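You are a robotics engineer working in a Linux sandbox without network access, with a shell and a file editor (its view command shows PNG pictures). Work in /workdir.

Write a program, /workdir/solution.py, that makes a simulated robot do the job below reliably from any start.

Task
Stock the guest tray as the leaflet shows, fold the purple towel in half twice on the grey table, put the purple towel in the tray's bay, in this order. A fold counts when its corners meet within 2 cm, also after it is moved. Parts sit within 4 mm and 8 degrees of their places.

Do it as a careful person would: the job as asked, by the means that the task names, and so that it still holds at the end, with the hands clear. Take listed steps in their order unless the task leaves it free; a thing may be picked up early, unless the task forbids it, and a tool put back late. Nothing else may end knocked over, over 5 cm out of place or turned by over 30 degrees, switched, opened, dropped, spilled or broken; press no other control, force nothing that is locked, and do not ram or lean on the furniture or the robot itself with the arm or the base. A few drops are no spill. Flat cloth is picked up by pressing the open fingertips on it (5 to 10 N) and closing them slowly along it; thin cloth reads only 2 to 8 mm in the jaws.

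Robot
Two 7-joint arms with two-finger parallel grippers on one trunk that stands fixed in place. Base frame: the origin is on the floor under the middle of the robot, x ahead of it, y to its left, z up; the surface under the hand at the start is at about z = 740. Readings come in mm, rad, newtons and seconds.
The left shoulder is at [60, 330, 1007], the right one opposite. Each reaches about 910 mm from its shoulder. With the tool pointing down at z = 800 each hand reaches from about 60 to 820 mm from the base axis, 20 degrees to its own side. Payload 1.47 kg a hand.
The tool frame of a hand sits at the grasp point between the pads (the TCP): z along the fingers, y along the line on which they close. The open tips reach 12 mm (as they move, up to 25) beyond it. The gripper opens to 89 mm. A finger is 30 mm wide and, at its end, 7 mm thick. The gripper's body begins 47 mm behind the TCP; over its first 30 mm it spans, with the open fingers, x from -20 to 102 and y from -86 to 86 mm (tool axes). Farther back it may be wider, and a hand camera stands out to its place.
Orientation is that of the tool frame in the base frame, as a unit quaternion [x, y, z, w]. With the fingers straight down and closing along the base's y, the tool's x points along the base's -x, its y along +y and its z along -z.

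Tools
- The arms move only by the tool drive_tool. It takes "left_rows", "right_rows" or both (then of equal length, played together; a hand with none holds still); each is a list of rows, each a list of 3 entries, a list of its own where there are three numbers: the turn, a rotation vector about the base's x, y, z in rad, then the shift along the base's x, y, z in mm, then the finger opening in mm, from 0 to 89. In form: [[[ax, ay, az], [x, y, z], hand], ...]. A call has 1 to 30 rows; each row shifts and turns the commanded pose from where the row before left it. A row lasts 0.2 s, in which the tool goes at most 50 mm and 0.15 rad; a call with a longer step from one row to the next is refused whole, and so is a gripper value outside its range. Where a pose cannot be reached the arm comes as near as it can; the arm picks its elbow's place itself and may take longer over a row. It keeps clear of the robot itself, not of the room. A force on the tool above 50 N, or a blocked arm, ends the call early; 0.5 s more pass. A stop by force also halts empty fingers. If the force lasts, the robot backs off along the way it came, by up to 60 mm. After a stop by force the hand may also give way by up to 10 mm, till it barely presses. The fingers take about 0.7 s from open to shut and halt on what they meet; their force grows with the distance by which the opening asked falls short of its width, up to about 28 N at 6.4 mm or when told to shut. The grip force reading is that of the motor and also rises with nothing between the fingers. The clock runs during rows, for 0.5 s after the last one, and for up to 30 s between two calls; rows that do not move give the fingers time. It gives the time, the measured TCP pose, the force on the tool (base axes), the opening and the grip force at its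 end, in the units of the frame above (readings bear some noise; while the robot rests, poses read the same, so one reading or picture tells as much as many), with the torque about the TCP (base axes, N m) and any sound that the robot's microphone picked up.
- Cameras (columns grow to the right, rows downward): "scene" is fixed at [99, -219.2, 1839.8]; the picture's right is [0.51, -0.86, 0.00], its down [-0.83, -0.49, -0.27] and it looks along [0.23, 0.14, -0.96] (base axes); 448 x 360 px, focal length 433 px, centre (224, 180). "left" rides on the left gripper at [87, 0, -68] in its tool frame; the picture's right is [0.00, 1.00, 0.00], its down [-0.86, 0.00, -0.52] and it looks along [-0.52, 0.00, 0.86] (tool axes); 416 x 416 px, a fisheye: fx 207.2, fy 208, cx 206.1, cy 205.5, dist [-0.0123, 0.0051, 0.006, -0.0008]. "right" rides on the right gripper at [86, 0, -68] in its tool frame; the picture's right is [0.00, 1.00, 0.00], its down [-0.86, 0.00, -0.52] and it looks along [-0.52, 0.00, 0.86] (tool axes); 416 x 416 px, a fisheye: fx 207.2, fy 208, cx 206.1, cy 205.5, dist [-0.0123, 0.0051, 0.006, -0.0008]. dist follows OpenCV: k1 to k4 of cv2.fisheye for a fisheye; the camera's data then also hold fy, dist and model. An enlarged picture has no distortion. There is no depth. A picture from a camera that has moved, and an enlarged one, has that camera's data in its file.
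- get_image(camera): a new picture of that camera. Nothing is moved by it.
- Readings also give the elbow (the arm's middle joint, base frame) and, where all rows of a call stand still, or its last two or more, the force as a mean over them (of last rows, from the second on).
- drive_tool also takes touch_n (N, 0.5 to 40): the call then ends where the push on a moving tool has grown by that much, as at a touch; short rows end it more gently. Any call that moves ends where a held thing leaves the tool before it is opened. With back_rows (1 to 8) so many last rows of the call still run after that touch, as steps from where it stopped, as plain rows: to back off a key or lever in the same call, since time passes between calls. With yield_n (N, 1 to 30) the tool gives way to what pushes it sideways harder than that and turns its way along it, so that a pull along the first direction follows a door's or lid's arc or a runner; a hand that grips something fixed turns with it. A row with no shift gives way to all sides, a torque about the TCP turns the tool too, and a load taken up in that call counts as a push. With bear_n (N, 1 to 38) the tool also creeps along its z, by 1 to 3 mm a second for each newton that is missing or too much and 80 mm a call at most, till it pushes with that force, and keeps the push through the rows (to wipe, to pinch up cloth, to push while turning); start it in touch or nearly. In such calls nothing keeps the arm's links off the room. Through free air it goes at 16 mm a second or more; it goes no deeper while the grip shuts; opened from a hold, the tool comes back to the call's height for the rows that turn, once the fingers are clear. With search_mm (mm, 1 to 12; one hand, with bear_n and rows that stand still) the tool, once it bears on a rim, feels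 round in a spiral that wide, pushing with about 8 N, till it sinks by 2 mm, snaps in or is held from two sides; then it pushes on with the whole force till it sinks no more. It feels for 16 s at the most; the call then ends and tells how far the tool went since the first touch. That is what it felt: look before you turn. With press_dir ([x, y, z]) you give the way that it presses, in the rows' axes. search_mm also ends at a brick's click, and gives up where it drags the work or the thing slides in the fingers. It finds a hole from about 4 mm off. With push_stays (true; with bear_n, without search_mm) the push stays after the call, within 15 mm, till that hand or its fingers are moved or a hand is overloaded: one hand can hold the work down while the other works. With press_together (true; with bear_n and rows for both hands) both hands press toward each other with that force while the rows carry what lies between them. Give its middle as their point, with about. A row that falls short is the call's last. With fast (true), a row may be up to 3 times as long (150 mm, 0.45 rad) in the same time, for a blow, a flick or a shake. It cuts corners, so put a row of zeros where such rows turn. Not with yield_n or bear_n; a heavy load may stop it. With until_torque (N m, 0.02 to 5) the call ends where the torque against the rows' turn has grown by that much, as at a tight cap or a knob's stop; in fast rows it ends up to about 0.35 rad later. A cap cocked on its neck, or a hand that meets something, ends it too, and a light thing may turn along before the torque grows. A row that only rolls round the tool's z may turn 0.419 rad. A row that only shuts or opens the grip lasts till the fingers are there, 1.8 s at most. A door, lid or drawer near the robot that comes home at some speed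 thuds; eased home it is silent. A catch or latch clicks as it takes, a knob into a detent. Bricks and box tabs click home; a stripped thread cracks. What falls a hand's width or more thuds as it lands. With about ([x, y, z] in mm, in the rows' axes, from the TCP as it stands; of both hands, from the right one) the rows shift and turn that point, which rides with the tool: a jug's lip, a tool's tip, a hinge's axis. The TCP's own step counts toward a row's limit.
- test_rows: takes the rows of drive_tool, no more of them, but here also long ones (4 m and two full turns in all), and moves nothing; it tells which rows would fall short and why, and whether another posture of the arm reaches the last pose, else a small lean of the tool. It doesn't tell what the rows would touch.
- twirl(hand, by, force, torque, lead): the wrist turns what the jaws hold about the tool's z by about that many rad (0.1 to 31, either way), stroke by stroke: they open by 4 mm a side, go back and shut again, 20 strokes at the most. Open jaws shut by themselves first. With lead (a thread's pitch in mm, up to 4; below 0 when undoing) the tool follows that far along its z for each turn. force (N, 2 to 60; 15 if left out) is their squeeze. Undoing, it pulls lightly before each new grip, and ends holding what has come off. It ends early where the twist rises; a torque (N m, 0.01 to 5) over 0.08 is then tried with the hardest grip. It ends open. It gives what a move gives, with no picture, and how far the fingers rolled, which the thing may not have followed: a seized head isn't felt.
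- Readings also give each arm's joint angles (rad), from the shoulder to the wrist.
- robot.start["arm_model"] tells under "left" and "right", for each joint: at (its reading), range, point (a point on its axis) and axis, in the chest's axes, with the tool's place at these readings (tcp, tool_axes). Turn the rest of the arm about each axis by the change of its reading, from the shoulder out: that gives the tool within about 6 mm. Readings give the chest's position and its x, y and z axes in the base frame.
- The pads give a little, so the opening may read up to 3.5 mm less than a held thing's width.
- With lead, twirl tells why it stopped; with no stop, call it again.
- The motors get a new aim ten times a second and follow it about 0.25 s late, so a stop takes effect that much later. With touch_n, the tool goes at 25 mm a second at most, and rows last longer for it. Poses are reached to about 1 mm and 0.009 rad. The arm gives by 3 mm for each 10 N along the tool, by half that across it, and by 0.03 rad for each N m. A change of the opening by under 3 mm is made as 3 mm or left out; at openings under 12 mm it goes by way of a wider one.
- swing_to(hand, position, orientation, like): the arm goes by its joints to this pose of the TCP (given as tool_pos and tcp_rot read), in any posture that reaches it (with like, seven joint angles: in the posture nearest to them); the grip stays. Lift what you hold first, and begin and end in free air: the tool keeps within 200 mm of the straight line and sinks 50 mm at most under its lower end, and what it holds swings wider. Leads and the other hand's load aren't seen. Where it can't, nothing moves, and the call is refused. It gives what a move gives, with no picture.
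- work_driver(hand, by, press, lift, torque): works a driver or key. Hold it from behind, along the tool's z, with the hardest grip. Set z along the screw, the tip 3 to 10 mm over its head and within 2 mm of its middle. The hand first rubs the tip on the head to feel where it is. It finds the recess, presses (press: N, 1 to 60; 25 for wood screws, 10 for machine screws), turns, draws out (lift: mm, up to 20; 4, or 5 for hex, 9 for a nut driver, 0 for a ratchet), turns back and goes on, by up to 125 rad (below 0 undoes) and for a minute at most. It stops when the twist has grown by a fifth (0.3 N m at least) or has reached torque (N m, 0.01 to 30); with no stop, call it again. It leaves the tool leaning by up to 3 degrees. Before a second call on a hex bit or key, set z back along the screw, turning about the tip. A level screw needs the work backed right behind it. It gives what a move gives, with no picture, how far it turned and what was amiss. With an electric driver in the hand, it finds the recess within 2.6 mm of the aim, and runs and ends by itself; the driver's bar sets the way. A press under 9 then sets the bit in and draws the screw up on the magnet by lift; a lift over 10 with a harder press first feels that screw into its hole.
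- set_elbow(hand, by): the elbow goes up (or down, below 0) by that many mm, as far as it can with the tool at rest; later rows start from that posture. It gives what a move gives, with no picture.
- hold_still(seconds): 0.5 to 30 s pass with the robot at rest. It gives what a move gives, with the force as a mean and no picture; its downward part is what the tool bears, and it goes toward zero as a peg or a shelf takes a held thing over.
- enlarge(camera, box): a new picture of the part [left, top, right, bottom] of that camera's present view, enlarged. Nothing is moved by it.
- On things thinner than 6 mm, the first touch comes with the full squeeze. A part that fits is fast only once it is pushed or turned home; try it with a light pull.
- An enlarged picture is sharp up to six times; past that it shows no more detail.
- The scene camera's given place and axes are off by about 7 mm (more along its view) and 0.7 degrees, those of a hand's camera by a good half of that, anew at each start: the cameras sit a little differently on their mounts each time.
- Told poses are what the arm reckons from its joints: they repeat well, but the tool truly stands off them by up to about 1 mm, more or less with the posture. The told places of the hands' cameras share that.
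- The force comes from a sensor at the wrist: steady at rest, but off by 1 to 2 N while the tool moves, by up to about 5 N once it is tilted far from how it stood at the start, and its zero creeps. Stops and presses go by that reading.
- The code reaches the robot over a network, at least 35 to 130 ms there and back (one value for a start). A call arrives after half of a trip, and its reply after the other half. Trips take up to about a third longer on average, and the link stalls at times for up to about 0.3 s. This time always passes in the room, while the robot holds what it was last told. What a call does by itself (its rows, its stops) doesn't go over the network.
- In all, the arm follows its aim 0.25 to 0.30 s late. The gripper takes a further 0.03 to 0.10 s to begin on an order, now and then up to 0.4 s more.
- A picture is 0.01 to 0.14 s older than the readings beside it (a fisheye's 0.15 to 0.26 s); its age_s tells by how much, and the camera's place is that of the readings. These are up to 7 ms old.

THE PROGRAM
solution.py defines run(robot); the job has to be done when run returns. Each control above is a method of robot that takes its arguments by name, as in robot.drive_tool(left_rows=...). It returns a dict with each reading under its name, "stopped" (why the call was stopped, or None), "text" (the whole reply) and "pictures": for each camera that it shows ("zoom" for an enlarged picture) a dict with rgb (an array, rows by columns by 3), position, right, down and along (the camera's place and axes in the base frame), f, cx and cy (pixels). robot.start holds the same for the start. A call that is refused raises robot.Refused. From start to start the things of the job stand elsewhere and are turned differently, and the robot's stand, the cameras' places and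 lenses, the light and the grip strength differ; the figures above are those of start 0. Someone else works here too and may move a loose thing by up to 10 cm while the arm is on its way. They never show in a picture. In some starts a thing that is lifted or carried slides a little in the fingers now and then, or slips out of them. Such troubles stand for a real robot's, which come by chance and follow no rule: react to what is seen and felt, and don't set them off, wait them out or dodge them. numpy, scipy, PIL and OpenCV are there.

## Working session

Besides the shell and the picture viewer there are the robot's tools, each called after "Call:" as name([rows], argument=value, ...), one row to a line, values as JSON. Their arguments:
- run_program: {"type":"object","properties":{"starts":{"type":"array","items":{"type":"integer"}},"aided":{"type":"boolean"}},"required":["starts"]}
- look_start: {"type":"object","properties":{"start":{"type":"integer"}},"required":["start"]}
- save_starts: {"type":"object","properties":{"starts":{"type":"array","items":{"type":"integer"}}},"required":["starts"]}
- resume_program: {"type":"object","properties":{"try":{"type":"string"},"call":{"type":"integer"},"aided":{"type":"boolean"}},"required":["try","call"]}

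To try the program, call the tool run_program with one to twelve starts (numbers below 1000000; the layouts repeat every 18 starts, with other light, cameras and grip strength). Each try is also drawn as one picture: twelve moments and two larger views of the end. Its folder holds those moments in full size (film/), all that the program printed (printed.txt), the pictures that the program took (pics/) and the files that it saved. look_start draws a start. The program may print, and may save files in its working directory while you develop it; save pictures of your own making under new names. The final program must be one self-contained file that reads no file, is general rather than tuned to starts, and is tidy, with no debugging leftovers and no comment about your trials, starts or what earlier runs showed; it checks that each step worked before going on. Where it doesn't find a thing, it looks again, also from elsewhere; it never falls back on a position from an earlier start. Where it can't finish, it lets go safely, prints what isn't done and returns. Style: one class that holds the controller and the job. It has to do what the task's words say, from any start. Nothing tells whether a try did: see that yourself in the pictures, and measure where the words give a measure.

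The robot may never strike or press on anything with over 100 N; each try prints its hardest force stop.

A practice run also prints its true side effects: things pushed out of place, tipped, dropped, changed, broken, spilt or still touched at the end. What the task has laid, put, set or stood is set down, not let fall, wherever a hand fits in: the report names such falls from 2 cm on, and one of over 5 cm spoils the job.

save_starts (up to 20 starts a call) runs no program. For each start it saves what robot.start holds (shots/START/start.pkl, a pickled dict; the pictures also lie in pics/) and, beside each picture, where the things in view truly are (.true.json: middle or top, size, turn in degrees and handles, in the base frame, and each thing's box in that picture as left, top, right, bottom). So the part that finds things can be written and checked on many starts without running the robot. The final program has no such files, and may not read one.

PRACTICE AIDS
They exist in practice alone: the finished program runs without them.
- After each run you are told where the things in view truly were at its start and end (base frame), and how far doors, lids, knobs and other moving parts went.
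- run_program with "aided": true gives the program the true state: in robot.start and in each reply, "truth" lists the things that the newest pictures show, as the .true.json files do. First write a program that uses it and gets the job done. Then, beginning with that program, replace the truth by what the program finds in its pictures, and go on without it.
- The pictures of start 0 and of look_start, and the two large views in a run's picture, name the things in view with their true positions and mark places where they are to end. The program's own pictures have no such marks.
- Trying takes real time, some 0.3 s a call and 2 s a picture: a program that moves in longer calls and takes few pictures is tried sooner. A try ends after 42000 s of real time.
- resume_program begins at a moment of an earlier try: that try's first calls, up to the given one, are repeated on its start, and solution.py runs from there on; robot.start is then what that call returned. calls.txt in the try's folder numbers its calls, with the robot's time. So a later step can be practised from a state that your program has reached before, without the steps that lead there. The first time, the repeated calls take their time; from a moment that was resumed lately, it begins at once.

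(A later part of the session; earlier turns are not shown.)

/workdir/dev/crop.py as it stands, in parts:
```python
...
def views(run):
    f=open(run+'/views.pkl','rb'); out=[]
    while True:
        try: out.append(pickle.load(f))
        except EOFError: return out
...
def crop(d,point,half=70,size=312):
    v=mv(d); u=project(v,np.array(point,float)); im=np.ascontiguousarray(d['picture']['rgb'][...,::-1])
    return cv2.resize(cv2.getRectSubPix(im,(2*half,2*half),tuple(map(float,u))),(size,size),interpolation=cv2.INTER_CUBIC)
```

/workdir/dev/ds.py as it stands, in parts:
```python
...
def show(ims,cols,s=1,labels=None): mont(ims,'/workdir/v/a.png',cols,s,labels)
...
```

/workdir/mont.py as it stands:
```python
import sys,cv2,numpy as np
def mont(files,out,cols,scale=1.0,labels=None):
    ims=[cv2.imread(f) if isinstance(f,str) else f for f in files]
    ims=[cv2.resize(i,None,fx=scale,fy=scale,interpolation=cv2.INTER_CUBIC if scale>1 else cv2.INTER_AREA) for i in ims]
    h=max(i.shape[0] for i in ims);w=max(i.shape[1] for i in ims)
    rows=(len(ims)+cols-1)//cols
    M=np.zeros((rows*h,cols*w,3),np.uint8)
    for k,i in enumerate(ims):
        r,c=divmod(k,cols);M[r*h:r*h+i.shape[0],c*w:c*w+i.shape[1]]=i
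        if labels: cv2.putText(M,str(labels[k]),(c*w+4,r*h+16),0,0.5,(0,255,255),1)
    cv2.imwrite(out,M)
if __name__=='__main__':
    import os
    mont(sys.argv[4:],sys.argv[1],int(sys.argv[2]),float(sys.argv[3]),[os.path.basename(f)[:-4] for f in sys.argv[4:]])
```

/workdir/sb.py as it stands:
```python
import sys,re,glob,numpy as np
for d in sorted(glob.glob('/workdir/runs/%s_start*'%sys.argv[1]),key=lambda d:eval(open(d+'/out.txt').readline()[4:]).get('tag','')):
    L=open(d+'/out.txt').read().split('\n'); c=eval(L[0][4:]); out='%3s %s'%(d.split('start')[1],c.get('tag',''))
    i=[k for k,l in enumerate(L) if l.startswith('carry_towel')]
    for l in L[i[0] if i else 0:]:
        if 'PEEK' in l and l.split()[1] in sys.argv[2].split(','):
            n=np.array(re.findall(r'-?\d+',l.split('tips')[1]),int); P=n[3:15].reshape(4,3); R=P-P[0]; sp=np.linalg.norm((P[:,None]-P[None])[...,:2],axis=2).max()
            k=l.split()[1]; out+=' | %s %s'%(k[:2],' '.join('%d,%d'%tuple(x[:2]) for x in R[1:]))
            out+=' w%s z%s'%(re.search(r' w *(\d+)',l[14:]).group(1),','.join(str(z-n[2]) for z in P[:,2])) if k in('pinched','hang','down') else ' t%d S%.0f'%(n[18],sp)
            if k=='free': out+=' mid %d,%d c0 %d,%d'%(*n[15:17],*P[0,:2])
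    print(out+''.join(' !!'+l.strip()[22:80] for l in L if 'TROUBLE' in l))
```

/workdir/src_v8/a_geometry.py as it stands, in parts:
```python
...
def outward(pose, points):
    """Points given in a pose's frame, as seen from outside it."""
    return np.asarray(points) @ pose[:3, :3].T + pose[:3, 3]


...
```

Call:
run_program(starts=[0,3,8,10,11,1,2,12,13,14,17,35], aided=true)

```text
start 0: the program ran to its end; ended at 204 s after 94 calls; force stops 0; side effects: none; picture: runs/055_start0/film.png
truly, at the start (base frame, mm): bamboo guest tray middle [435.0, -358.0, 752.0], turned 82.0 degrees; white soap dish middle [317.0, 407.0, 758.0], turned -135.0 degrees; bamboo soap rack middle [438.0, 376.0, 753.0], turned -111.0 degrees; orange guest soap middle [297.0, 317.0, 762.0], turned -6.0 degrees; blue tooth mug middle [398.0, 227.0, 790.0], turned -92.0 degrees; green guest bottle middle [308.0, 241.0, 790.0], turned -2.0 degrees; pink guest bottle middle [328.0, 195.0, 790.0], turned 175.0 degrees; yellow guest bottle middle [390.0, 157.0, 790.0], turned -2.0 degrees; purple towel middle [426.0, 20.0, 743.0], its own corners [[256.0, 148.0, 754.0], [248.0, -98.0, 743.0], [592.0, -106.0, 743.0], [603.0, 136.0, 744.0]], 100% lying open; grey table top [645.0, -20.0, 740.0], turned -90.0 degrees; tray's bay top [428.0, -412.0, 747.0], turned 82.0 degrees; guest tray leaflet middle [712.0, -111.0, 873.0], turned -90.0 degrees; toiletries board middle [355.0, 289.0, 744.0], turned -92.0 degrees
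truly, at the end (base frame, mm): bamboo guest tray middle [435.0, -358.0, 752.0], turned 82.0 degrees; white soap dish middle [317.0, 407.0, 758.0], turned -135.0 degrees; bamboo soap rack middle [438.0, 376.0, 753.0], turned -111.0 degrees; orange guest soap middle [297.0, 317.0, 762.0], turned -6.0 degrees; blue tooth mug middle [398.0, 227.0, 790.0], turned -92.0 degrees; green guest bottle middle [309.0, 241.0, 790.0], turned -1.0 degrees; pink guest bottle middle [336.0, 236.0, 790.0], turned 151.0 degrees; yellow guest bottle middle [390.0, 157.0, 790.0], turned -2.0 degrees; purple towel middle [433.0, -420.0, 761.0], its own corners [[501.0, -483.0, 750.0], [502.0, -479.0, 773.0], [496.0, -493.0, 761.0], [499.0, -495.0, 755.0]], 26% lying open; grey table top [645.0, -20.0, 740.0], turned -90.0 degrees; tray's bay top [428.0, -412.0, 747.0], turned 82.0 degrees; toiletries board middle [355.0, 289.0, 744.0], turned -92.0 degrees; guest tray leaflet middle [712.0, -111.0, 873.0], turned -90.0 degrees

start 3: the program ran to its end; ended at 195 s after 95 calls; force stops 0; side effects: none; picture: runs/055_start3/film.png
truly, at the start (base frame, mm): bamboo guest tray middle [410.0, -400.0, 752.0], turned 61.0 degrees; white soap dish middle [412.0, 488.0, 758.0], turned 86.0 degrees; bamboo soap rack middle [403.0, 376.0, 753.0], turned -84.0 degrees; orange guest soap middle [320.0, 336.0, 762.0], turned 154.0 degrees; blue tooth mug middle [410.0, 281.0, 790.0], turned -84.0 degrees; green guest bottle middle [295.0, 434.0, 790.0], turned 158.0 degrees; pink guest bottle middle [343.0, 239.0, 790.0], turned 56.0 degrees; yellow guest bottle middle [440.0, 211.0, 790.0], turned -11.0 degrees; purple towel middle [443.0, 58.0, 744.0], its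 own corners [[267.0, 177.0, 751.0], [273.0, -70.0, 743.0], [614.0, -57.0, 752.0], [612.0, 184.0, 750.0]], 100% lying open; grey table top [645.0, 30.0, 740.0], turned -90.0 degrees; tray's bay top [383.0, -447.0, 747.0], turned 61.0 degrees; toiletries board middle [359.0, 336.0, 744.0], turned -84.0 degrees; guest tray leaflet middle [710.0, -20.0, 873.0], turned -90.0 degrees
truly, at the end (base frame, mm): bamboo guest tray middle [410.0, -400.0, 752.0], turned 61.0 degrees; white soap dish middle [412.0, 488.0, 758.0], turned 86.0 degrees; bamboo soap rack middle [403.0, 376.0, 753.0], turned -84.0 degrees; orange guest soap middle [320.0, 336.0, 762.0], turned 154.0 degrees; blue tooth mug middle [410.0, 281.0, 790.0], turned -84.0 degrees; pink guest bottle middle [343.0, 239.0, 790.0], turned 56.0 degrees; yellow guest bottle middle [440.0, 211.0, 790.0], turned -11.0 degrees; purple towel middle [372.0, -443.0, 762.0], its own corners [[344.0, -358.0, 750.0], [339.0, -357.0, 774.0], [351.0, -349.0, 758.0], [352.0, -351.0, 753.0]], 27% lying open; grey table top [645.0, 30.0, 740.0], turned -90.0 degrees; tray's bay top [383.0, -447.0, 747.0], turned 61.0 degrees; toiletries board middle [359.0, 336.0, 744.0], turned -84.0 degrees

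start 8: the program ran to its end; ended at 200 s after 97 calls; force stops 0; side effects: none; picture: runs/055_start8/film.png
truly, at the start (base frame, mm): bamboo guest tray middle [472.0, -346.0, 752.0], turned 112.0 degrees; white soap dish middle [387.0, 452.0, 758.0], turned -107.0 degrees; bamboo soap rack middle [448.0, 345.0, 753.0], turned -90.0 degrees; orange guest soap middle [307.0, 332.0, 760.0], turned -1.0 degrees; blue tooth mug middle [445.0, 250.0, 790.0], turned -90.0 degrees; green guest bottle middle [531.0, 173.0, 754.0], turned 92.0 degrees; pink guest bottle middle [362.0, 268.0, 790.0], turned -133.0 degrees; yellow guest bottle middle [440.0, 180.0, 790.0], turned 0.0 degrees; purple towel middle [499.0, -6.0, 744.0], its own corners [[326.0, 119.0, 743.0], [325.0, -129.0, 743.0], [665.0, -127.0, 754.0], [668.0, 114.0, 760.0]], 100% lying open; grey table top [695.0, -20.0, 740.0], turned -90.0 degrees; tray's bay top [492.0, -397.0, 747.0], turned 112.0 degrees; toiletries board middle [400.0, 310.0, 744.0], turned -90.0 degrees; guest tray leaflet middle [760.0, -70.0, 873.0], turned -90.0 degrees
truly, at the end (base frame, mm): bamboo guest tray middle [472.0, -346.0, 752.0], turned 112.0 degrees; white soap dish middle [387.0, 452.0, 758.0], turned -107.0 degrees; bamboo soap rack middle [448.0, 345.0, 753.0], turned -90.0 degrees; orange guest soap middle [307.0, 332.0, 760.0], turned -1.0 degrees; blue tooth mug middle [445.0, 250.0, 790.0], turned -90.0 degrees; green guest bottle middle [531.0, 173.0, 754.0], turned 92.0 degrees; pink guest bottle middle [362.0, 268.0, 790.0], turned -133.0 degrees; yellow guest bottle middle [440.0, 180.0, 790.0], turned 0.0 degrees; purple towel middle [497.0, -397.0, 761.0], its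 own corners [[567.0, -427.0, 750.0], [593.0, -402.0, 772.0], [592.0, -425.0, 755.0], [589.0, -430.0, 750.0]], 28% lying open; grey table top [695.0, -20.0, 740.0], turned -90.0 degrees; tray's bay top [492.0, -397.0, 747.0], turned 112.0 degrees; toiletries board middle [400.0, 310.0, 744.0], turned -90.0 degrees; guest tray leaflet middle [760.0, -70.0, 873.0], turned -90.0 degrees

start 10: the program ran to its end; ended at 199 s after 97 calls; force stops 0; side effects: none; picture: runs/055_start10/film.png
truly, at the start (base frame, mm): bamboo guest tray middle [416.0, -436.0, 752.0], turned 75.0 degrees; white soap dish middle [344.0, 412.0, 758.0], turned -80.0 degrees; bamboo soap rack middle [437.0, 260.0, 750.0], turned -82.0 degrees; orange guest soap middle [324.0, 309.0, 762.0], turned -34.0 degrees; blue tooth mug middle [384.0, 145.0, 790.0], turned -79.0 degrees; green guest bottle middle [327.0, 207.0, 790.0], turned 3.0 degrees; pink guest bottle middle [409.0, 363.0, 790.0], turned -84.0 degrees; yellow guest bottle middle [288.0, 143.0, 790.0], turned 59.0 degrees; purple towel middle [436.0, -33.0, 744.0], its own corners [[269.0, 100.0, 743.0], [257.0, -147.0, 743.0], [598.0, -162.0, 749.0], [613.0, 79.0, 756.0]], 100% lying open; grey table top [645.0, -70.0, 740.0], turned -90.0 degrees; tray's bay top [402.0, -489.0, 747.0], turned 75.0 degrees; guest tray leaflet middle [695.0, -173.0, 873.0], turned -90.0 degrees; toiletries board middle [350.0, 260.0, 744.0], turned -90.0 degrees
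truly, at the end (base frame, mm): bamboo guest tray middle [416.0, -436.0, 752.0], turned 75.0 degrees; white soap dish middle [348.0, 381.0, 758.0], turned -75.0 degrees; bamboo soap rack middle [455.0, 237.0, 750.0], turned -77.0 degrees; orange guest soap middle [338.0, 276.0, 762.0], turned -29.0 degrees; blue tooth mug middle [412.0, 118.0, 790.0], turned -73.0 degrees; green guest bottle middle [350.0, 175.0, 790.0], turned 7.0 degrees; pink guest bottle middle [417.0, 337.0, 790.0], turned -78.0 degrees; yellow guest bottle middle [300.0, 129.0, 790.0], turned 106.0 degrees; purple towel middle [383.0, -511.0, 763.0], its own corners [[270.0, -541.0, 768.0], [326.0, -432.0, 767.0], [338.0, -418.0, 752.0], [347.0, -421.0, 750.0]], 30% lying open; grey table top [645.0, -70.0, 740.0], turned -90.0 degrees; tray's bay top [402.0, -489.0, 747.0], turned 75.0 degrees; toiletries board middle [368.0, 229.0, 744.0], turned -85.0 degrees; guest tray leaflet middle [700.0, -174.0, 873.0], turned -91.0 degrees

start 11: the program ran to its end; ended at 198 s after 93 calls; force stops 0; side effects: none; picture: runs/055_start11/film.png
truly, at the start (base frame, mm): bamboo guest tray middle [435.0, -423.0, 752.0], turned 92.0 degrees; white soap dish middle [287.0, 382.0, 758.0], turned -88.0 degrees; bamboo soap rack middle [407.0, 295.0, 753.0], turned -86.0 degrees; orange guest soap middle [314.0, 279.0, 762.0], turned 4.0 degrees; blue tooth mug middle [409.0, 200.0, 790.0], turned -86.0 degrees; green guest bottle middle [235.0, 162.0, 754.0], turned -81.0 degrees; pink guest bottle middle [345.0, 157.0, 790.0], turned 177.0 degrees; yellow guest bottle middle [435.0, 383.0, 790.0], turned -37.0 degrees; purple towel middle [452.0, -45.0, 744.0],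 its own corners [[276.0, 76.0, 743.0], [282.0, -172.0, 743.0], [618.0, -161.0, 760.0], [618.0, 80.0, 760.0]], 100% lying open; grey table top [645.0, -70.0, 740.0], turned -90.0 degrees; tray's bay top [437.0, -478.0, 747.0], turned 92.0 degrees; toiletries board middle [361.0, 257.0, 744.0], turned -86.0 degrees; guest tray leaflet middle [710.0, -120.0, 873.0], turned -90.0 degrees
truly, at the end (base frame, mm): bamboo guest tray middle [435.0, -423.0, 752.0], turned 92.0 degrees; white soap dish middle [287.0, 382.0, 758.0], turned -88.0 degrees; bamboo soap rack middle [407.0, 295.0, 753.0], turned -86.0 degrees; orange guest soap middle [314.0, 279.0, 762.0], turned 4.0 degrees; blue tooth mug middle [409.0, 200.0, 790.0], turned -86.0 degrees; green guest bottle middle [235.0, 162.0, 754.0], turned -81.0 degrees; pink guest bottle middle [345.0, 157.0, 790.0], turned 175.0 degrees; yellow guest bottle middle [435.0, 383.0, 790.0], turned -37.0 degrees; purple towel middle [449.0, -486.0, 760.0], its own corners [[526.0, -538.0, 750.0], [531.0, -523.0, 773.0], [530.0, -546.0, 763.0], [527.0, -545.0, 757.0]], 27% lying open; grey table top [645.0, -70.0, 740.0], turned -90.0 degrees; tray's bay top [437.0, -478.0, 747.0], turned 92.0 degrees; toiletries board middle [361.0, 257.0, 744.0], turned -86.0 degrees

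start 1: the program ran to its end; ended at 197 s after 89 calls; force stops 0; side effects: none; picture: runs/055_start1/film.png
truly, at the start (base frame, mm): bamboo guest tray middle [473.0, -526.0, 752.0], turned 17.0 degrees; white soap dish middle [354.0, 349.0, 758.0], turned 50.0 degrees; bamboo soap rack middle [444.0, 246.0, 753.0], turned -93.0 degrees; orange guest soap middle [375.0, 219.0, 762.0], turned -3.0 degrees; blue tooth mug middle [401.0, 135.0, 790.0], turned -139.0 degrees; green guest bottle middle [319.0, 114.0, 790.0], turned 174.0 degrees; pink guest bottle middle [359.0, 66.0, 790.0], turned 172.0 degrees; yellow guest bottle middle [480.0, 401.0, 754.0], turned -3.0 degrees; purple towel middle [492.0, -101.0, 743.0], its own corners [[322.0, 28.0, 743.0], [315.0, -220.0, 743.0], [658.0, -226.0, 743.0], [666.0, 15.0, 756.0]], 100% lying open; grey table top [695.0, -120.0, 740.0], turned -90.0 degrees; tray's bay top [421.0, -542.0, 747.0], turned 17.0 degrees; toiletries board middle [395.0, 214.0, 744.0], turned -93.0 degrees; guest tray leaflet middle [760.0, -170.0, 873.0], turned -90.0 degrees
truly, at the end (base frame, mm): bamboo guest tray middle [473.0, -526.0, 752.0], turned 17.0 degrees; white soap dish middle [354.0, 349.0, 758.0], turned 50.0 degrees; bamboo soap rack middle [444.0, 246.0, 753.0], turned -93.0 degrees; orange guest soap middle [375.0, 219.0, 762.0], turned -3.0 degrees; blue tooth mug middle [401.0, 136.0, 790.0], turned -139.0 degrees; green guest bottle middle [319.0, 114.0, 790.0], turned 174.0 degrees; pink guest bottle middle [348.0, 116.0, 790.0], turned -141.0 degrees; yellow guest bottle middle [480.0, 401.0, 754.0], turned -3.0 degrees; purple towel middle [420.0, -530.0, 761.0], its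 own corners [[461.0, -449.0, 750.0], [448.0, -442.0, 774.0], [465.0, -443.0, 760.0], [464.0, -444.0, 754.0]], 27% lying open; grey table top [695.0, -120.0, 740.0], turned -90.0 degrees; tray's bay top [421.0, -542.0, 747.0], turned 17.0 degrees; toiletries board middle [395.0, 214.0, 744.0], turned -93.0 degrees; guest tray leaflet middle [760.0, -170.0, 873.0], turned -90.0 degrees

start 2: the program ran to its end; ended at 182 s after 90 calls; force stops 0; side effects: none; picture: runs/055_start2/film.png
truly, at the start (base frame, mm): bamboo guest tray middle [414.0, -373.0, 752.0], turned 180.0 degrees; white soap dish middle [302.0, 369.0, 758.0], turned 134.0 degrees; bamboo soap rack middle [401.0, 270.0, 753.0], turned -91.0 degrees; orange guest soap middle [308.0, 262.0, 762.0], turned -1.0 degrees; blue tooth mug middle [412.0, 176.0, 790.0], turned -144.0 degrees; green guest bottle middle [282.0, 205.0, 790.0], turned -107.0 degrees; pink guest bottle middle [285.0, 107.0, 790.0], turned 176.0 degrees; yellow guest bottle middle [333.0, 108.0, 790.0], turned 13.0 degrees; purple towel middle [410.0, -89.0, 743.0], its own corners [[235.0, 36.0, 743.0], [236.0, -212.0, 743.0], [579.0, -209.0, 743.0], [584.0, 32.0, 744.0]], 100% lying open; grey table top [645.0, -70.0, 740.0], turned -90.0 degrees; tray's bay top [468.0, -374.0, 747.0], turned 180.0 degrees; toiletries board middle [353.0, 236.0, 744.0], turned -91.0 degrees; guest tray leaflet middle [712.0, -99.0, 873.0], turned -90.0 degrees
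truly, at the end (base frame, mm): bamboo guest tray middle [414.0, -373.0, 752.0], turned 180.0 degrees; white soap dish middle [302.0, 369.0, 758.0], turned 134.0 degrees; bamboo soap rack middle [401.0, 270.0, 753.0], turned -91.0 degrees; orange guest soap middle [308.0, 262.0, 762.0], turned -1.0 degrees; blue tooth mug middle [412.0, 176.0, 790.0], turned -144.0 degrees; green guest bottle middle [282.0, 205.0, 790.0], turned -107.0 degrees; pink guest bottle middle [285.0, 107.0, 790.0], turned 176.0 degrees; yellow guest bottle middle [333.0, 112.0, 790.0], turned 6.0 degrees; purple towel middle [467.0, -359.0, 762.0], its own corners [[529.0, -294.0, 750.0], [518.0, -282.0, 774.0], [535.0, -292.0, 760.0], [532.0, -295.0, 755.0]], 26% lying open; grey table top [645.0, -70.0, 740.0], turned -90.0 degrees; tray's bay top [468.0, -374.0, 747.0], turned 180.0 degrees; guest tray leaflet middle [712.0, -99.0, 873.0], turned -90.0 degrees; toiletries board middle [353.0, 236.0, 744.0], turned -91.0 degrees

start 12: the program ran to its end; ended at 192 s after 93 calls; force stops 0; side effects: none; picture: runs/055_start12/film.png
truly, at the start (base frame, mm): bamboo guest tray middle [409.0, -391.0, 752.0], turned -85.0 degrees; white soap dish middle [305.0, 396.0, 758.0], turned 70.0 degrees; bamboo soap rack middle [406.0, 278.0, 753.0], turned -92.0 degrees; orange guest soap middle [279.0, 142.0, 762.0], turned -169.0 degrees; blue tooth mug middle [399.0, 184.0, 790.0], turned -92.0 degrees; green guest bottle middle [279.0, 231.0, 790.0], turned -77.0 degrees; pink guest bottle middle [361.0, 118.0, 790.0], turned 56.0 degrees; yellow guest bottle middle [410.0, 435.0, 754.0], turned -5.0 degrees; purple towel middle [439.0, -49.0, 743.0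], its own corners [[266.0, 75.0, 743.0], [266.0, -173.0, 743.0], [608.0, -169.0, 743.0], [612.0, 72.0, 749.0]], 100% lying open; grey table top [645.0, -70.0, 740.0], turned -90.0 degrees; tray's bay top [404.0, -337.0, 747.0], turned -85.0 degrees; toiletries board middle [357.0, 245.0, 744.0], turned -92.0 degrees; guest tray leaflet middle [710.0, -120.0, 873.0], turned -90.0 degrees
truly, at the end (base frame, mm): bamboo guest tray middle [409.0, -391.0, 752.0], turned -85.0 degrees; white soap dish middle [305.0, 396.0, 758.0], turned 70.0 degrees; bamboo soap rack middle [406.0, 278.0, 753.0], turned -92.0 degrees; orange guest soap middle [276.0, 146.0, 762.0], turned -162.0 degrees; blue tooth mug middle [399.0, 184.0, 790.0], turned -92.0 degrees; green guest bottle middle [279.0, 231.0, 790.0], turned -77.0 degrees; pink guest bottle middle [361.0, 118.0, 790.0], turned 56.0 degrees; yellow guest bottle middle [410.0, 435.0, 754.0], turned -5.0 degrees; purple towel middle [391.0, -337.0, 762.0], its own corners [[321.0, -283.0, 750.0], [316.0, -287.0, 776.0], [317.0, -274.0, 758.0], [322.0, -275.0, 753.0]], 27% lying open; grey table top [645.0, -70.0, 740.0], turned -90.0 degrees; tray's bay top [404.0, -337.0, 747.0], turned -85.0 degrees; toiletries board middle [357.0, 245.0, 744.0], turned -92.0 degrees; guest tray leaflet middle [710.0, -120.0, 873.0], turned -90.0 degrees

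start 13: the program ran to its end; ended at 207 s after 95 calls; force stops 0; side effects: none; picture: runs/055_start13/film.png
truly, at the start (base frame, mm): bamboo guest tray middle [399.0, -321.0, 752.0], turned 96.0 degrees; white soap dish middle [332.0, 475.0, 758.0], turned 3.0 degrees; bamboo soap rack middle [429.0, 415.0, 753.0], turned -178.0 degrees; orange guest soap middle [266.0, 397.0, 761.0], turned 0.0 degrees; blue tooth mug middle [406.0, 307.0, 790.0], turned -87.0 degrees; green guest bottle middle [488.0, 526.0, 754.0], turned 99.0 degrees; pink guest bottle middle [326.0, 275.0, 790.0], turned 137.0 degrees; yellow guest bottle middle [289.0, 220.0, 790.0], turned 34.0 degrees; purple towel middle [451.0, 50.0, 744.0], its own corners [[276.0, 173.0, 743.0], [279.0, -75.0, 743.0], [617.0, -68.0, 757.0], [618.0, 173.0, 760.0]], 100% lying open; grey table top [645.0, 30.0, 740.0], turned -90.0 degrees; tray's bay top [405.0, -375.0, 747.0], turned 96.0 degrees; toiletries board middle [358.0, 364.0, 744.0], turned -87.0 degrees; guest tray leaflet middle [710.0, -20.0, 873.0], turned -90.0 degrees
truly, at the end (base frame, mm): bamboo guest tray middle [399.0, -321.0, 752.0], turned 96.0 degrees; bamboo soap rack middle [429.0, 415.0, 753.0], turned -178.0 degrees; orange guest soap middle [266.0, 397.0, 761.0], turned 0.0 degrees; blue tooth mug middle [406.0, 307.0, 790.0], turned -87.0 degrees; green guest bottle middle [488.0, 526.0, 754.0], turned 99.0 degrees; pink guest bottle middle [326.0, 275.0, 790.0], turned 137.0 degrees; yellow guest bottle middle [289.0, 220.0, 790.0], turned 34.0 degrees; purple towel middle [416.0, -386.0, 762.0], its own corners [[490.0, -442.0, 750.0], [499.0, -429.0, 772.0], [500.0, -433.0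, 761.0], [492.0, -444.0, 756.0]], 26% lying open; grey table top [645.0, 30.0, 740.0], turned -90.0 degrees; tray's bay top [405.0, -375.0, 747.0], turned 96.0 degrees; toiletries board middle [358.0, 364.0, 744.0], turned -87.0 degrees

start 14: the program ran to its end; ended at 198 s after 93 calls; force stops 0; side effects: none; picture: runs/055_start14/film.png
truly, at the start (base frame, mm): bamboo guest tray middle [429.0, -344.0, 752.0], turned -104.0 degrees; white soap dish middle [301.0, 403.0, 758.0], turned -65.0 degrees; bamboo soap rack middle [439.0, 322.0, 750.0], turned -93.0 degrees; orange guest soap middle [351.0, 281.0, 762.0], turned 32.0 degrees; blue tooth mug middle [395.0, 200.0, 790.0], turned -90.0 degrees; green guest bottle middle [335.0, 204.0, 790.0], turned -14.0 degrees; pink guest bottle middle [381.0, 125.0, 790.0], turned -70.0 degrees; yellow guest bottle middle [482.0, 122.0, 754.0], turned 90.0 degrees; purple towel middle [438.0, -35.0, 743.0], its own corners [[271.0, 98.0, 743.0], [259.0, -150.0, 743.0], [602.0, -163.0, 743.0], [616.0, 77.0, 753.0]], 100% lying open; grey table top [645.0, -70.0, 740.0], turned -90.0 degrees; tray's bay top [442.0, -291.0, 747.0], turned -104.0 degrees; toiletries board middle [350.0, 260.0, 744.0], turned -90.0 degrees; guest tray leaflet middle [711.0, -104.0, 873.0], turned -90.0 degrees
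truly, at the end (base frame, mm): bamboo guest tray middle [429.0, -344.0, 752.0], turned -104.0 degrees; white soap dish middle [301.0, 403.0, 758.0], turned -65.0 degrees; bamboo soap rack middle [439.0, 322.0, 750.0], turned -93.0 degrees; orange guest soap middle [351.0, 281.0, 762.0], turned 32.0 degrees; blue tooth mug middle [395.0, 200.0, 790.0], turned -90.0 degrees; green guest bottle middle [337.0, 209.0, 790.0], turned -17.0 degrees; pink guest bottle middle [381.0, 125.0, 790.0], turned -70.0 degrees; yellow guest bottle middle [482.0, 122.0, 754.0], turned 90.0 degrees; purple towel middle [429.0, -288.0, 761.0], its own corners [[380.0, -210.0, 750.0], [372.0, -215.0, 774.0], [382.0, -204.0, 760.0], [382.0, -204.0, 754.0]], 27% lying open; grey table top [645.0, -70.0, 740.0], turned -90.0 degrees; tray's bay top [442.0, -291.0, 747.0], turned -104.0 degrees; guest tray leaflet middle [711.0, -104.0, 873.0], turned -90.0 degrees; toiletries board middle [350.0, 260.0, 744.0], turned -90.0 degrees

start 17: the program ran to its end; ended at 196 s after 93 calls; force stops 0; side effects: none; picture: runs/055_start17/film.png
truly, at the start (base frame, mm): bamboo guest tray middle [460.0, -461.0, 752.0], turned 6.0 degrees; white soap dish middle [328.0, 403.0, 758.0], turned 161.0 degrees; bamboo soap rack middle [476.0, 386.0, 753.0], turned 23.0 degrees; orange guest soap middle [392.0, 319.0, 762.0], turned 168.0 degrees; blue tooth mug middle [471.0, 238.0, 790.0], turned -79.0 degrees; green guest bottle middle [473.0, 168.0, 790.0], turned -174.0 degrees; pink guest bottle middle [319.0, 116.0, 754.0], turned 102.0 degrees; yellow guest bottle middle [413.0, 167.0, 790.0], turned 47.0 degrees; purple towel middle [490.0, -85.0, 743.0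], its own corners [[314.0, 37.0, 743.0], [318.0, -211.0, 743.0], [660.0, -202.0, 744.0], [661.0, 38.0, 748.0]], 100% lying open; grey table top [695.0, -70.0, 740.0], turned -90.0 degrees; tray's bay top [406.0, -466.0, 747.0], turned 6.0 degrees; toiletries board middle [416.0, 288.0, 744.0], turned -79.0 degrees; guest tray leaflet middle [760.0, -120.0, 873.0], turned -90.0 degrees
truly, at the end (base frame, mm): bamboo guest tray middle [460.0, -461.0, 752.0], turned 6.0 degrees; white soap dish middle [328.0, 403.0, 758.0], turned 161.0 degrees; bamboo soap rack middle [476.0, 386.0, 753.0], turned 23.0 degrees; orange guest soap middle [392.0, 319.0, 762.0], turned 168.0 degrees; blue tooth mug middle [471.0, 238.0, 790.0], turned -79.0 degrees; green guest bottle middle [473.0, 168.0, 790.0], turned -174.0 degrees; pink guest bottle middle [319.0, 116.0, 754.0], turned 102.0 degrees; yellow guest bottle middle [413.0, 167.0, 790.0], turned 47.0 degrees; purple towel middle [410.0, -457.0, 761.0], its own corners [[465.0, -386.0, 750.0], [453.0, -373.0, 774.0], [463.0, -377.0, 760.0], [471.0, -384.0, 756.0]], 26% lying open; grey table top [695.0, -70.0, 740.0], turned -90.0 degrees; tray's bay top [406.0, -466.0, 747.0], turned 6.0 degrees; toiletries board middle [416.0, 288.0, 744.0], turned -79.0 degrees; guest tray leaflet middle [760.0, -120.0, 873.0], turned -90.0 degrees

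start 35: the program ran to its end; ended at 195 s after 89 calls; force stops 0; side effects: none; picture: runs/055_start35/film.png
truly, at the start (base frame, mm): bamboo guest tray middle [460.0, -461.0, 752.0], turned 6.0 degrees; white soap dish middle [328.0, 403.0, 758.0], turned 161.0 degrees; bamboo soap rack middle [476.0, 386.0, 753.0], turned 23.0 degrees; orange guest soap middle [392.0, 319.0, 762.0], turned 168.0 degrees; blue tooth mug middle [471.0, 238.0, 790.0], turned -79.0 degrees; green guest bottle middle [473.0, 168.0, 790.0], turned -174.0 degrees; pink guest bottle middle [319.0, 116.0, 754.0], turned 102.0 degrees; yellow guest bottle middle [413.0, 167.0, 790.0], turned 47.0 degrees; purple towel middle [490.0, -85.0, 743.0], its own corners [[314.0, 37.0, 743.0], [318.0, -211.0, 743.0], [660.0, -202.0, 744.0], [661.0, 38.0, 748.0]], 100% lying open; grey table top [695.0, -70.0, 740.0], turned -90.0 degrees; tray's bay top [406.0, -466.0, 747.0], turned 6.0 degrees; toiletries board middle [416.0, 288.0, 744.0], turned -79.0 degrees; guest tray leaflet middle [760.0, -120.0, 873.0], turned -90.0 degrees
truly, at the end (base frame, mm): bamboo guest tray middle [460.0, -461.0, 752.0], turned 6.0 degrees; white soap dish middle [328.0, 403.0, 758.0], turned 161.0 degrees; bamboo soap rack middle [476.0, 386.0, 753.0], turned 23.0 degrees; orange guest soap middle [392.0, 319.0, 762.0], turned 168.0 degrees; blue tooth mug middle [471.0, 238.0, 790.0], turned -79.0 degrees; green guest bottle middle [473.0, 168.0, 790.0], turned -174.0 degrees; pink guest bottle middle [319.0, 116.0, 754.0], turned 102.0 degrees; yellow guest bottle middle [413.0, 167.0, 790.0], turned 47.0 degrees; purple towel middle [412.0, -455.0, 764.0], its own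 corners [[468.0, -382.0, 750.0], [452.0, -374.0, 772.0], [458.0, -375.0, 760.0], [471.0, -381.0, 755.0]], 25% lying open; grey table top [695.0, -70.0, 740.0], turned -90.0 degrees; tray's bay top [406.0, -466.0, 747.0], turned 6.0 degrees; toiletries board middle [416.0, 288.0, 744.0], turned -79.0 degrees; guest tray leaflet middle [760.0, -120.0, 873.0], turned -90.0 degrees
```

```bash
cd /workdir; python3 sb.py 055 before,hang,free; grep -h "corner est" runs/055_start*/out.txt
```

```text
  0 a 20 58,30 .22 n0 | be 1,10 4,13 9,3 t32 S14 | ha 6,16 5,16 -1,1 w12 z-1,2,10,54 | fr 0,12 3,11 -1,-4 t35 S16 mid -6,7 c0 -82,60
 13 a 20 58,30 .22 n14 | be 5,1 2,0 6,-4 t33 S7 | ha 2,8 -1,3 -2,3 w12 z4,7,12,55 | fr -2,2 -11,-8 -11,-12 t35 S17 mid -10,12 c0 -77,76
 11 a 20 58,30 .22 n7 | be 3,3 3,8 3,-7 t31 S15 | ha 0,4 2,12 -4,-8 w13 z1,7,12,56 | fr -1,7 -4,8 -6,-15 t36 S23 mid -11,9 c0 -86,64
  3 b 37 54,38 .22 n0 | be 4,8 2,11 6,-3 t33 S15 | ha 5,9 4,10 -2,6 w12 z2,4,11,49 | fr 4,10 2,11 -5,-1 t35 S14 mid -12,-1 c0 -78,59
 14 b 37 54,38 .22 n14 | be 5,1 4,6 4,-8 t32 S14 | ha 2,4 2,8 -4,2 w12 z3,6,14,52 | fr 1,6 1,6 -6,-7 t33 S15 mid -14,-1 c0 -80,63
  1 b 37 54,38 .22 n7 | be 0,2 -4,6 -1,-11 t33 S17 | ha -2,1 -3,2 -10,-8 w12 z0,6,13,53 | fr -4,5 -5,6 -11,-10 t29 S17 mid -12,3 c0 -77,65
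  8 c 37 54,38 .3 n0 | be -1,6 -6,6 -4,-11 t35 S17 | ha 3,4 0,2 -17,-13 w10 z-4,3,14,49 | fr -19,11 -24,7 -33,-14 t31 S36 mid -4,1 c0 -58,56
 17 c 37 54,38 .3 n14 | be 7,2 -1,-2 0,-7 t33 S11 | ha 0,6 -6,0 -12,-5 w12 z0,7,10,55 | fr -2,6 -10,-1 -15,-11 t35 S21 mid -9,4 c0 -74,66
  2 c 37 54,38 .3 n7 | be 1,1 2,6 1,-10 t35 S16 | ha 0,3 1,7 -13,-5 w11 z2,5,12,48 | fr 1,3 -2,6 -12,-11 t34 S20 mid -14,-1 c0 -79,60
 10 d 55 45,50 .22 n0 | be 2,6 -2,9 -6,-9 t33 S18 | ha 98,46 98,47 83,37 w9 z-183,-2,5,41 | fr 42,137 33,137 25,120 t44 S143 mid -14,-26 c0 -115,-85
 35 d 55 45,50 .22 n14 | be 2,-2 -1,-7 1,-11 t35 S11 | ha -1,2 -7,-1 -14,-8 w12 z2,8,14,55 | fr -1,3 -8,-9 -9,-15 t36 S20 mid -11,7 c0 -78,70
 12 d 55 45,50 .22 n7 | be 5,7 5,11 9,-1 t34 S13 | ha 7,6 10,9 10,8 w12 z1,4,9,51 | fr 1,8 -4,9 -6,-4 t33 S14 mid -13,1 c0 -77,61
   corner est - stack [ 1.9 -1.1] c0 [ 5.9 11.1]
   corner est - stack [-1.6 -1.4] c0 [-2.6  4.5]
   corner est - stack [ -8.3 -29.1] c0 [ -9.7 -20.7]
   corner est - stack [-0.3  2.1] c0 [ 2.  10.1]
   corner est - stack [-0.6  1.2] c0 [ 3.9 11.4]
   corner est - stack [0.2 2.5] c0 [3.5 3.5]
   corner est - stack [-0.4  1.3] c0 [2.6 7.5]
   corner est - stack [-0.2  2.6] c0 [1.3 4.5]
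   corner est - stack [-3.   1.6] c0 [-2.   7.5]
   corner est - stack [ 0.3 -1.5] c0 [3.3 9.5]
   corner est - stack [-0.4  1.1] c0 [-0.1  1.1]
   corner est - stack [-5.9 -3.5] c0 [-8.7  2.7]
```

```bash
cd /workdir; for s in 3 14 10 8; do echo == $s; grep -A40 "^carry_towel" runs/055_start$s/out.txt | grep -E "PEEK|hold|force|stop|pic" | cut -c1-170; done; cat dev/crop.py dev/t25.py
```

```text
== 3
== 14
== 10
== 8
exec(open('/workdir/dev/ds.py').read())
def views(run):
    f=open(run+'/views.pkl','rb'); out=[]
    while True:
        try: out.append(pickle.load(f))
        except EOFError: return out
def mv(d):
    cam=SimpleNamespace(correction=d['correction'],grey=d['grey']); v=make_view(d['picture'],cam,d['tool'],d['width']); v.d=d; return v
def crop(d,point,half=70,size=312):
    v=mv(d); u=project(v,np.array(point,float)); im=np.ascontiguousarray(d['picture']['rgb'][...,::-1])
    return cv2.resize(cv2.getRectSubPix(im,(2*half,2*half),tuple(map(float,u))),(size,size),interpolation=cv2.INTER_CUBIC)
exec(open('/workdir/dev/crop.py').read())
ims=[]
for a in sys.argv[1:]:
    r,ks=a.split(':'); D=views('runs/'+r)
    for k in ks.split(','):
        d=D[int(k)]; ims.append(np.clip(crop(d,d['truth']['purple towel']['centre'],125,300)*1.4,0,255).astype('u1'))
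show(ims,4,1)
```

```bash
cd /workdir && for s in 3 14 10 8; do echo == $s; tail -32 runs/055_start$s/out.txt | grep -E "PEEK|hold|force|stop|pic" | cut -c1-150; tail -1 runs/055_start$s/out.txt; done; cat dev/t26.py dev/ds.py
```

```text
== 3
    pic20 towel [310.    2.5 740. ] yaw 0 r0.97 size [141.6 251.8] c0 err [4.5 7.5] HALF left [ 5.  8. 11.] right [-7.  9. 12.] top 17
    hold [(12.5, 2.6, 770)]
    PEEK pinched w12.5 tips    7 -85   5 |  -75 115   3 | -70 123  13 | -57-120  28 | -43-128   3 | mid [12.  0.  7.] top 37
    force 2.6
    hold [(12.0, 1.0, 794)]
    pic25 towel [322.5  25.7 740. ] yaw 1 r0.92 size [173.  133.5] c0 err [4.5 9.7]   0,  0, 3   4,  7, 7   3, 10,13   5, -2,27 top 36 SPREAD 13 at [2
    pic27 towel [414.2  26.5 740. ] yaw -1 r0.90 size [176.3 133. ] c0 err [3.8 9.6]   0,  0, 3   4,  7, 7   2, 10,13   5, -3,27 top 33 SPREAD 15 at [
    pic29 towel [412.1  26.5 740. ] yaw -0 r0.93 size [171.9 132.1] c0 err [3.3 9.5]   0,  0, 3   4,  7, 7   2, 10,13   5, -3,27 top 33 SPREAD 15 at [
    PEEK before  w88.8 tips    2-105 169 |  -87  54   3 | -83  62   7 | -85  65  13 | -81  51  27 | mid [-2.  1. 12.] top 33
    hold [(12.5, 26.6, 775)]
    PEEK pinched w12.5 tips  -28  28  10 |  -41  21  11 | -35  30  13 | -37  31  20 | -41  28  59 | mid [ 1.  0. 13.] top 59
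    force 26.6
    PEEK hang    w12.0 F -0.2 tips   58 -41 233 |   48 -48 235 |  53 -39 237 |  52 -38 244 |  46 -42 282 | mid [ 54. -51. 183.] top 282 S11
    PEEK down    w12.0 F  0.1 tips  -37  31  30 |  -48  26  31 | -42  34  33 | -44  36  40 | -50  31  79 | mid [-10.  -4.  20.] top 79 S11
    PEEK free    w55.2 F  0.1 tips  -53  44 118 |  -78  59   3 | -74  69   6 | -76  70  11 | -83  58  27 | mid [-12.  -1.  15.] top 35 S14
END t195 calls 95 pics 36 cpu 7 left bulges 483 525
END t195 calls 95 pics 36 cpu 7 left bulges 483 525
== 14
    hold [(4.4, 27.9, 782), (4.4, 27.8, 782)]
    pic20 towel [312.3 -23.1 740. ] yaw -2 r0.95 size [142.9 248.1] c0 err [5.5 1.9] HALF left [ 6. -0. 14.] right [-2. 20. 16.] top 20
    hold [(12.8, 4.0, 770)]
    PEEK pinched w12.8 tips    8 -82   5 |  -76 117   3 | -70 117  17 | -58-113  24 | -44-127   3 | mid [12.  1.  7.] top 39
    force 4.0
    hold [(12.0, 1.6, 793)]
    pic25 towel [324.1   4.6 740. ] yaw -3 r0.92 size [174.8 130.5] c0 err [2.1 8.3]   0,  0, 3   3,  1, 9   2,  6,14   2, -7,27 top 32 SPREAD 14 at [
    pic27 towel [410.6  -2.6 740. ] yaw -4 r0.90 size [175.7 131.4] c0 err [5.2 6.9]   0,  0, 3   4,  1, 9   3,  6,14   3, -7,27 top 32 SPREAD 14 at [
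    pic29 towel [408.9  -1.1 740. ] yaw -3 r0.93 size [173.3 130. ] c0 err [2.9 7.4]   0,  0, 3   4,  1, 9   3,  6,14   3, -7,27 top 32 SPREAD 14 at [
    PEEK before  w88.8 tips    6-106 169 |  -86  57   3 | -81  58   9 | -82  63  14 | -82  49  27 | mid [-1.  0. 12.] top 32
    hold [(12.8, 25.7, 774)]
    PEEK pinched w12.8 tips  -28  26  10 |  -38  21  11 | -36  25  15 | -35  29  22 | -42  25  60 | mid [ 4. -2. 13.] top 60
    force 25.7
    PEEK hang    w12.0 F -0.3 tips   59 -40 232 |   50 -45 235 |  52 -41 238 |  52 -37 246 |  46 -43 284 | mid [ 55. -50. 184.] top 284 S8
    PEEK down    w12.0 F  0.0 tips  -38  31  30 |  -47  27  32 | -46  31  36 | -46  34  43 | -52  29  81 | mid [-11.  -3.  20.] top 81 S8
    PEEK free    w55.2 F  0.1 tips  -55  43 117 |  -80  63   3 | -79  69   7 | -79  69  13 | -86  56  27 | mid [-14.  -1.  14.] top 33 S15
END t198 calls 93 pics 36 cpu 8 left bulges 476 497
END t198 calls 93 pics 36 cpu 8 left bulges 476 497
== 10
    pic20 towel [312.2 -28.8 740. ] yaw -1 r0.97 size [140.9 252.8] c0 err [0.2 6.8] HALF left [ 1.  6. 10.] right [-2.  7. 10.] top 15
    hold [(15.6, 5.4, 771)]
    PEEK pinched w15.6 tips    6 -83   5 |  -72 117   3 | -71 124  13 | -58-116  34 | -49-126   3 | mid [12.  1.  7.] top 34
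    force 5.4
    hold [(13.3, 1.9, 794)]
    pic25 towel [322.4  33.5 740. ] yaw 1 r0.91 size [172.5 132.6] c0 err [-9.5  6. ]   0,  0, 3   0,  5, 9  -3,  8,16  -5, -9,27 top 34 SPREAD 18 at 
    pic27 towel [322.3  31.5 740. ] yaw 0 r0.86 size [173.6 133.7] c0 err [-9.7  5.9]   0,  0, 3   0,  5, 9  -3,  8,16  -5, -9,27 top 34 SPREAD 18 at 
    pic29 towel [423.4  35.  740. ] yaw 3 r0.83 size [173.8 133.3] c0 err [-3.7  2.6]   0,  0, 3   1,  5, 9  -2,  8,16  -4, -9,27 top 33 SPREAD 18 at 
    pic31 towel [421.1  30.3 740. ] yaw 8 r0.83 size [178.2 132.8] c0 err [ -6.8 -21.9]   0,  0, 3   1,  5, 9  -2,  8,16  -4, -9,27 top 33 SPREAD 18 a
    PEEK before  w88.9 tips  -11 -99 169 |  -74  71   3 | -72  77   9 | -76  80  16 | -80  62  27 | mid [-1.  7. 12.] top 33
    hold [(10.1, 20.9, 776)]
    PEEK pinched w10.1 tips  -30  29  11 |  -59  53   3 | -41  28   8 | -41  28  14 | -53  21  53 | mid [ 6. -2. 13.] top 53
    force 20.9
    PEEK hang    w 9.0 F -0.2 tips   19 -69 234 |  -87-117  51 |  11 -71 232 |  11 -70 239 |  -4 -80 275 | mid [ 23. -76. 155.] top 275 S109
    PEEK down    w 9.0 F  0.2 tips  -44  20  30 | -115 -85  21 | -53  20  28 | -54  21  35 | -70  11  71 | mid [-13. -25.  19.] top 71 S122
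    PEEK free    w55.4 F  0.0 tips  -58  39 116 | -115 -85  21 | -73  52   3 | -82  52   5 | -90  35  20 | mid [-14. -26.  16.] top 44 S143
END t199 calls 97 pics 38 cpu 8 left bulges 458 494
END t199 calls 97 pics 38 cpu 8 left bulges 458 494
== 8
    pic20 towel [359.1  -4.6 740. ] yaw -1 r0.96 size [141.9 251.8] c0 err [-2.1  1.9] HALF left [-1.  6. 10.] right [-5.  8. 10.] top 15
    hold [(15.7, 5.3, 771)]
    PEEK pinched w15.7 tips    7 -78   5 |  -70 121   3 | -71 127  13 | -55-113  35 | -43-119   5 | mid [13.  5.  7.] top 35
    force 5.3
    hold [(12.7, 2.4, 793)]
    pic25 towel [370.9  60.3 740. ] yaw 3 r0.93 size [170.  131.5] c0 err [-7.6  1.5]   0,  0, 3   0,  6, 9  -4,  7,17  -3,-10,27 top 38 SPREAD 18 at 
    pic27 towel [369.9  60.8 740. ] yaw 3 r0.92 size [170.7 130.1] c0 err [-8.3  3.5]   0,  0, 3   0,  6, 9  -4,  7,17  -3,-10,27 top 38 SPREAD 18 at 
    pic29 towel [420.7  61.4 740. ] yaw 1 r0.90 size [174.9 130.2] c0 err [-5.5  2.5]   0,  0, 3   0,  6, 9  -5,  6,17  -4,-10,27 top 35 SPREAD 17 at 
    pic31 towel [418.3  63.1 740. ] yaw 2 r0.92 size [173.1 129.1] c0 err [-8.8  2.4]   0,  0, 3   0,  6, 9  -5,  6,17  -4,-10,27 top 35 SPREAD 17 at 
    PEEK before  w88.8 tips    0-106 170 |  -77  62   3 | -78  68   9 | -83  68  17 | -81  51  27 | mid [-0.  3. 12.] top 35
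    hold [(11.1, 23.1, 776)]
    PEEK pinched w11.1 tips  -22  28  12 |  -31  26  11 | -29  30  15 | -32  30  25 | -40  22  61 | mid [ 8. -2. 14.] top 61
    force 23.1
    PEEK hang    w10.5 F -0.6 tips   57 -41 235 |   52 -41 231 |  55 -37 238 |  52 -39 249 |  35 -54 284 | mid [ 57. -46. 178.] top 284 S26
    PEEK down    w10.5 F -0.1 tips  -37  31  29 |  -42  32  25 | -41  36  33 | -44  35  44 | -59  20  78 | mid [-2. -1. 19.] top 78 S25
    PEEK free    w54.3 F -0.6 tips  -54  45 117 |  -58  56   3 | -77  67   3 | -82  63   8 | -91  42  25 | mid [-4.  1. 14.] top 31 S36
END t200 calls 97 pics 38 cpu 8 left bulges 475 522
END t200 calls 97 pics 38 cpu 8 left bulges 475 522
exec(open('/workdir/dev/crop.py').read())
ims=[]
for a in sys.argv[1:]:
    r,ks=a.split(':'); D=views('runs/'+r)
    for k in ks.split(','):
        d=D[int(k)]; ims.append(np.clip(crop(d,d['truth']['purple towel']['centre'],150,400)*1.3,0,255).astype('u1'))
show(ims,4,1)
import pickle,glob,sys,os,time
sys.path.insert(0,'/workdir')
from mont import mont
for f in sorted(glob.glob('/workdir/src/[a-d]_*.py')): exec(compile(open(f).read(),f,'exec'))
np.set_printoptions(precision=2,suppress=True,linewidth=170)
def load(path):
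    if isinstance(path,int): path=glob.glob('/workdir/runs/01[89]_start%d'%(path+18))[0]
    L=pickle.load(open(path+'/log.pkl','rb')); C={h:SimpleNamespace(correction=np.eye(4),grey=None) for h in HANDS}; V=[]; T={}
    for p in L:
        h=p['cam']; q,R,o=p[h+'_T']; v=make_view(p,C[h],frame(q,R),o); v.tag=p['tag']; v.hand=h; V.append(v)
        for t in p['truth'] or []: T.setdefault(t['name'],t)
    return V,C,T
def draw(v,things=(),s=1,others=(),col=(255,0,0)):
    im=np.clip(v.rgb*255,0,255).astype('u1'); im[v.room<0.5]//=2; im=cv2.resize(im,None,fx=s,fy=s,interpolation=cv2.INTER_CUBIC)
    for t in things:
        P,_=outline(t.shape,inward(t.pose,eye_pose(v)[:3,3])); P=outward(t.pose,P); P=P[in_sight(v,P,t,others)]
        for u in project(v,P)*s:
            if 0<=u[0]<im.shape[1]-1 and 0<=u[1]<im.shape[0]-1: im[int(u[1]),int(u[0])]=col
    return im[...,::-1].copy()
def show(ims,cols,s=1,labels=None): mont(ims,'/workdir/v/a.png',cols,s,labels)
def measure(lines,S,reach=1.2,tags=None,names=None):
    """per loop: shift x,y,z and growth in x,y"""
    for k,line in enumerate(lines):
        A=[];B=[];Wt=[]; c=(line.max(0)+line.min(0))/2; h=np.ptp(line,axis=0)/2+1e-6
        for th,W in S:
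            t=SimpleNamespace(shape=SimpleNamespace(**{**vars(th.shape),'lines':[line],'hulls':[]}),pose=th.pose)
            for v in W:
                if tags and v.tag not in tags: continue
                m=match_edges(v,t,(),reach)
                if m is None: continue
                P,g,o,w=m; P=(inward(th.pose,P)-c)/h; g=g@th.pose[:3,:3]; n=np.hypot(0.4,0.2*np.linalg.norm(g,axis=1))
                A.append(np.c_[g,g[:,:2]*P[:,:2]]/n[:,None]); B.append(o/n); Wt.append(w)
        A,B,Wt=map(np.concatenate,(A,B,Wt)); x=np.zeros(5)
        for i in range(12):
            w=Wt/(1+(A@x-B)**2); x=np.linalg.solve((A.T*w)@A+np.eye(5),(A.T*w)@B)
        print(k,'centre',c+x[:3],'size',2*(h[:2]+x[3:]),'was',c,2*h[:2],'support %.2f'%w.mean())
NAMES={'dish':'white soap dish','rack':'bamboo soap rack','soap':'orange guest soap','mug':'blue tooth mug','green':'green guest bottle','pink':'pink guest bottle','yellow':'yellow guest bottle'}
def loadc(n):
    V,C,T=load(n)
    for h in HANDS: calibrate_on_fingers([v for v in V if v.hand==h and v.fisheye is not None])
    return V,C,T
```

```bash
cd /workdir && cat > dev/t29.py <<'E'
exec(open('/workdir/dev/crop.py').read())
ims=[]
for a in sys.argv[1:]:
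    r,ks=a.split(':'); D=views('runs/'+r)
    for k in ks.split(','):
        d=D[int(k)]; ims.append(np.clip(crop(d,outward(d['tool'],[0,0,20]),75,330)*1.5,0,255).astype('u1'))
show(ims,4,1)
E
python3 dev/t29.py 055_start3:-5,-4,-3,-1 055_start8:-5,-4,-3,-1 055_start10:-5,-4,-3,-1
```

```text
(no output)
```

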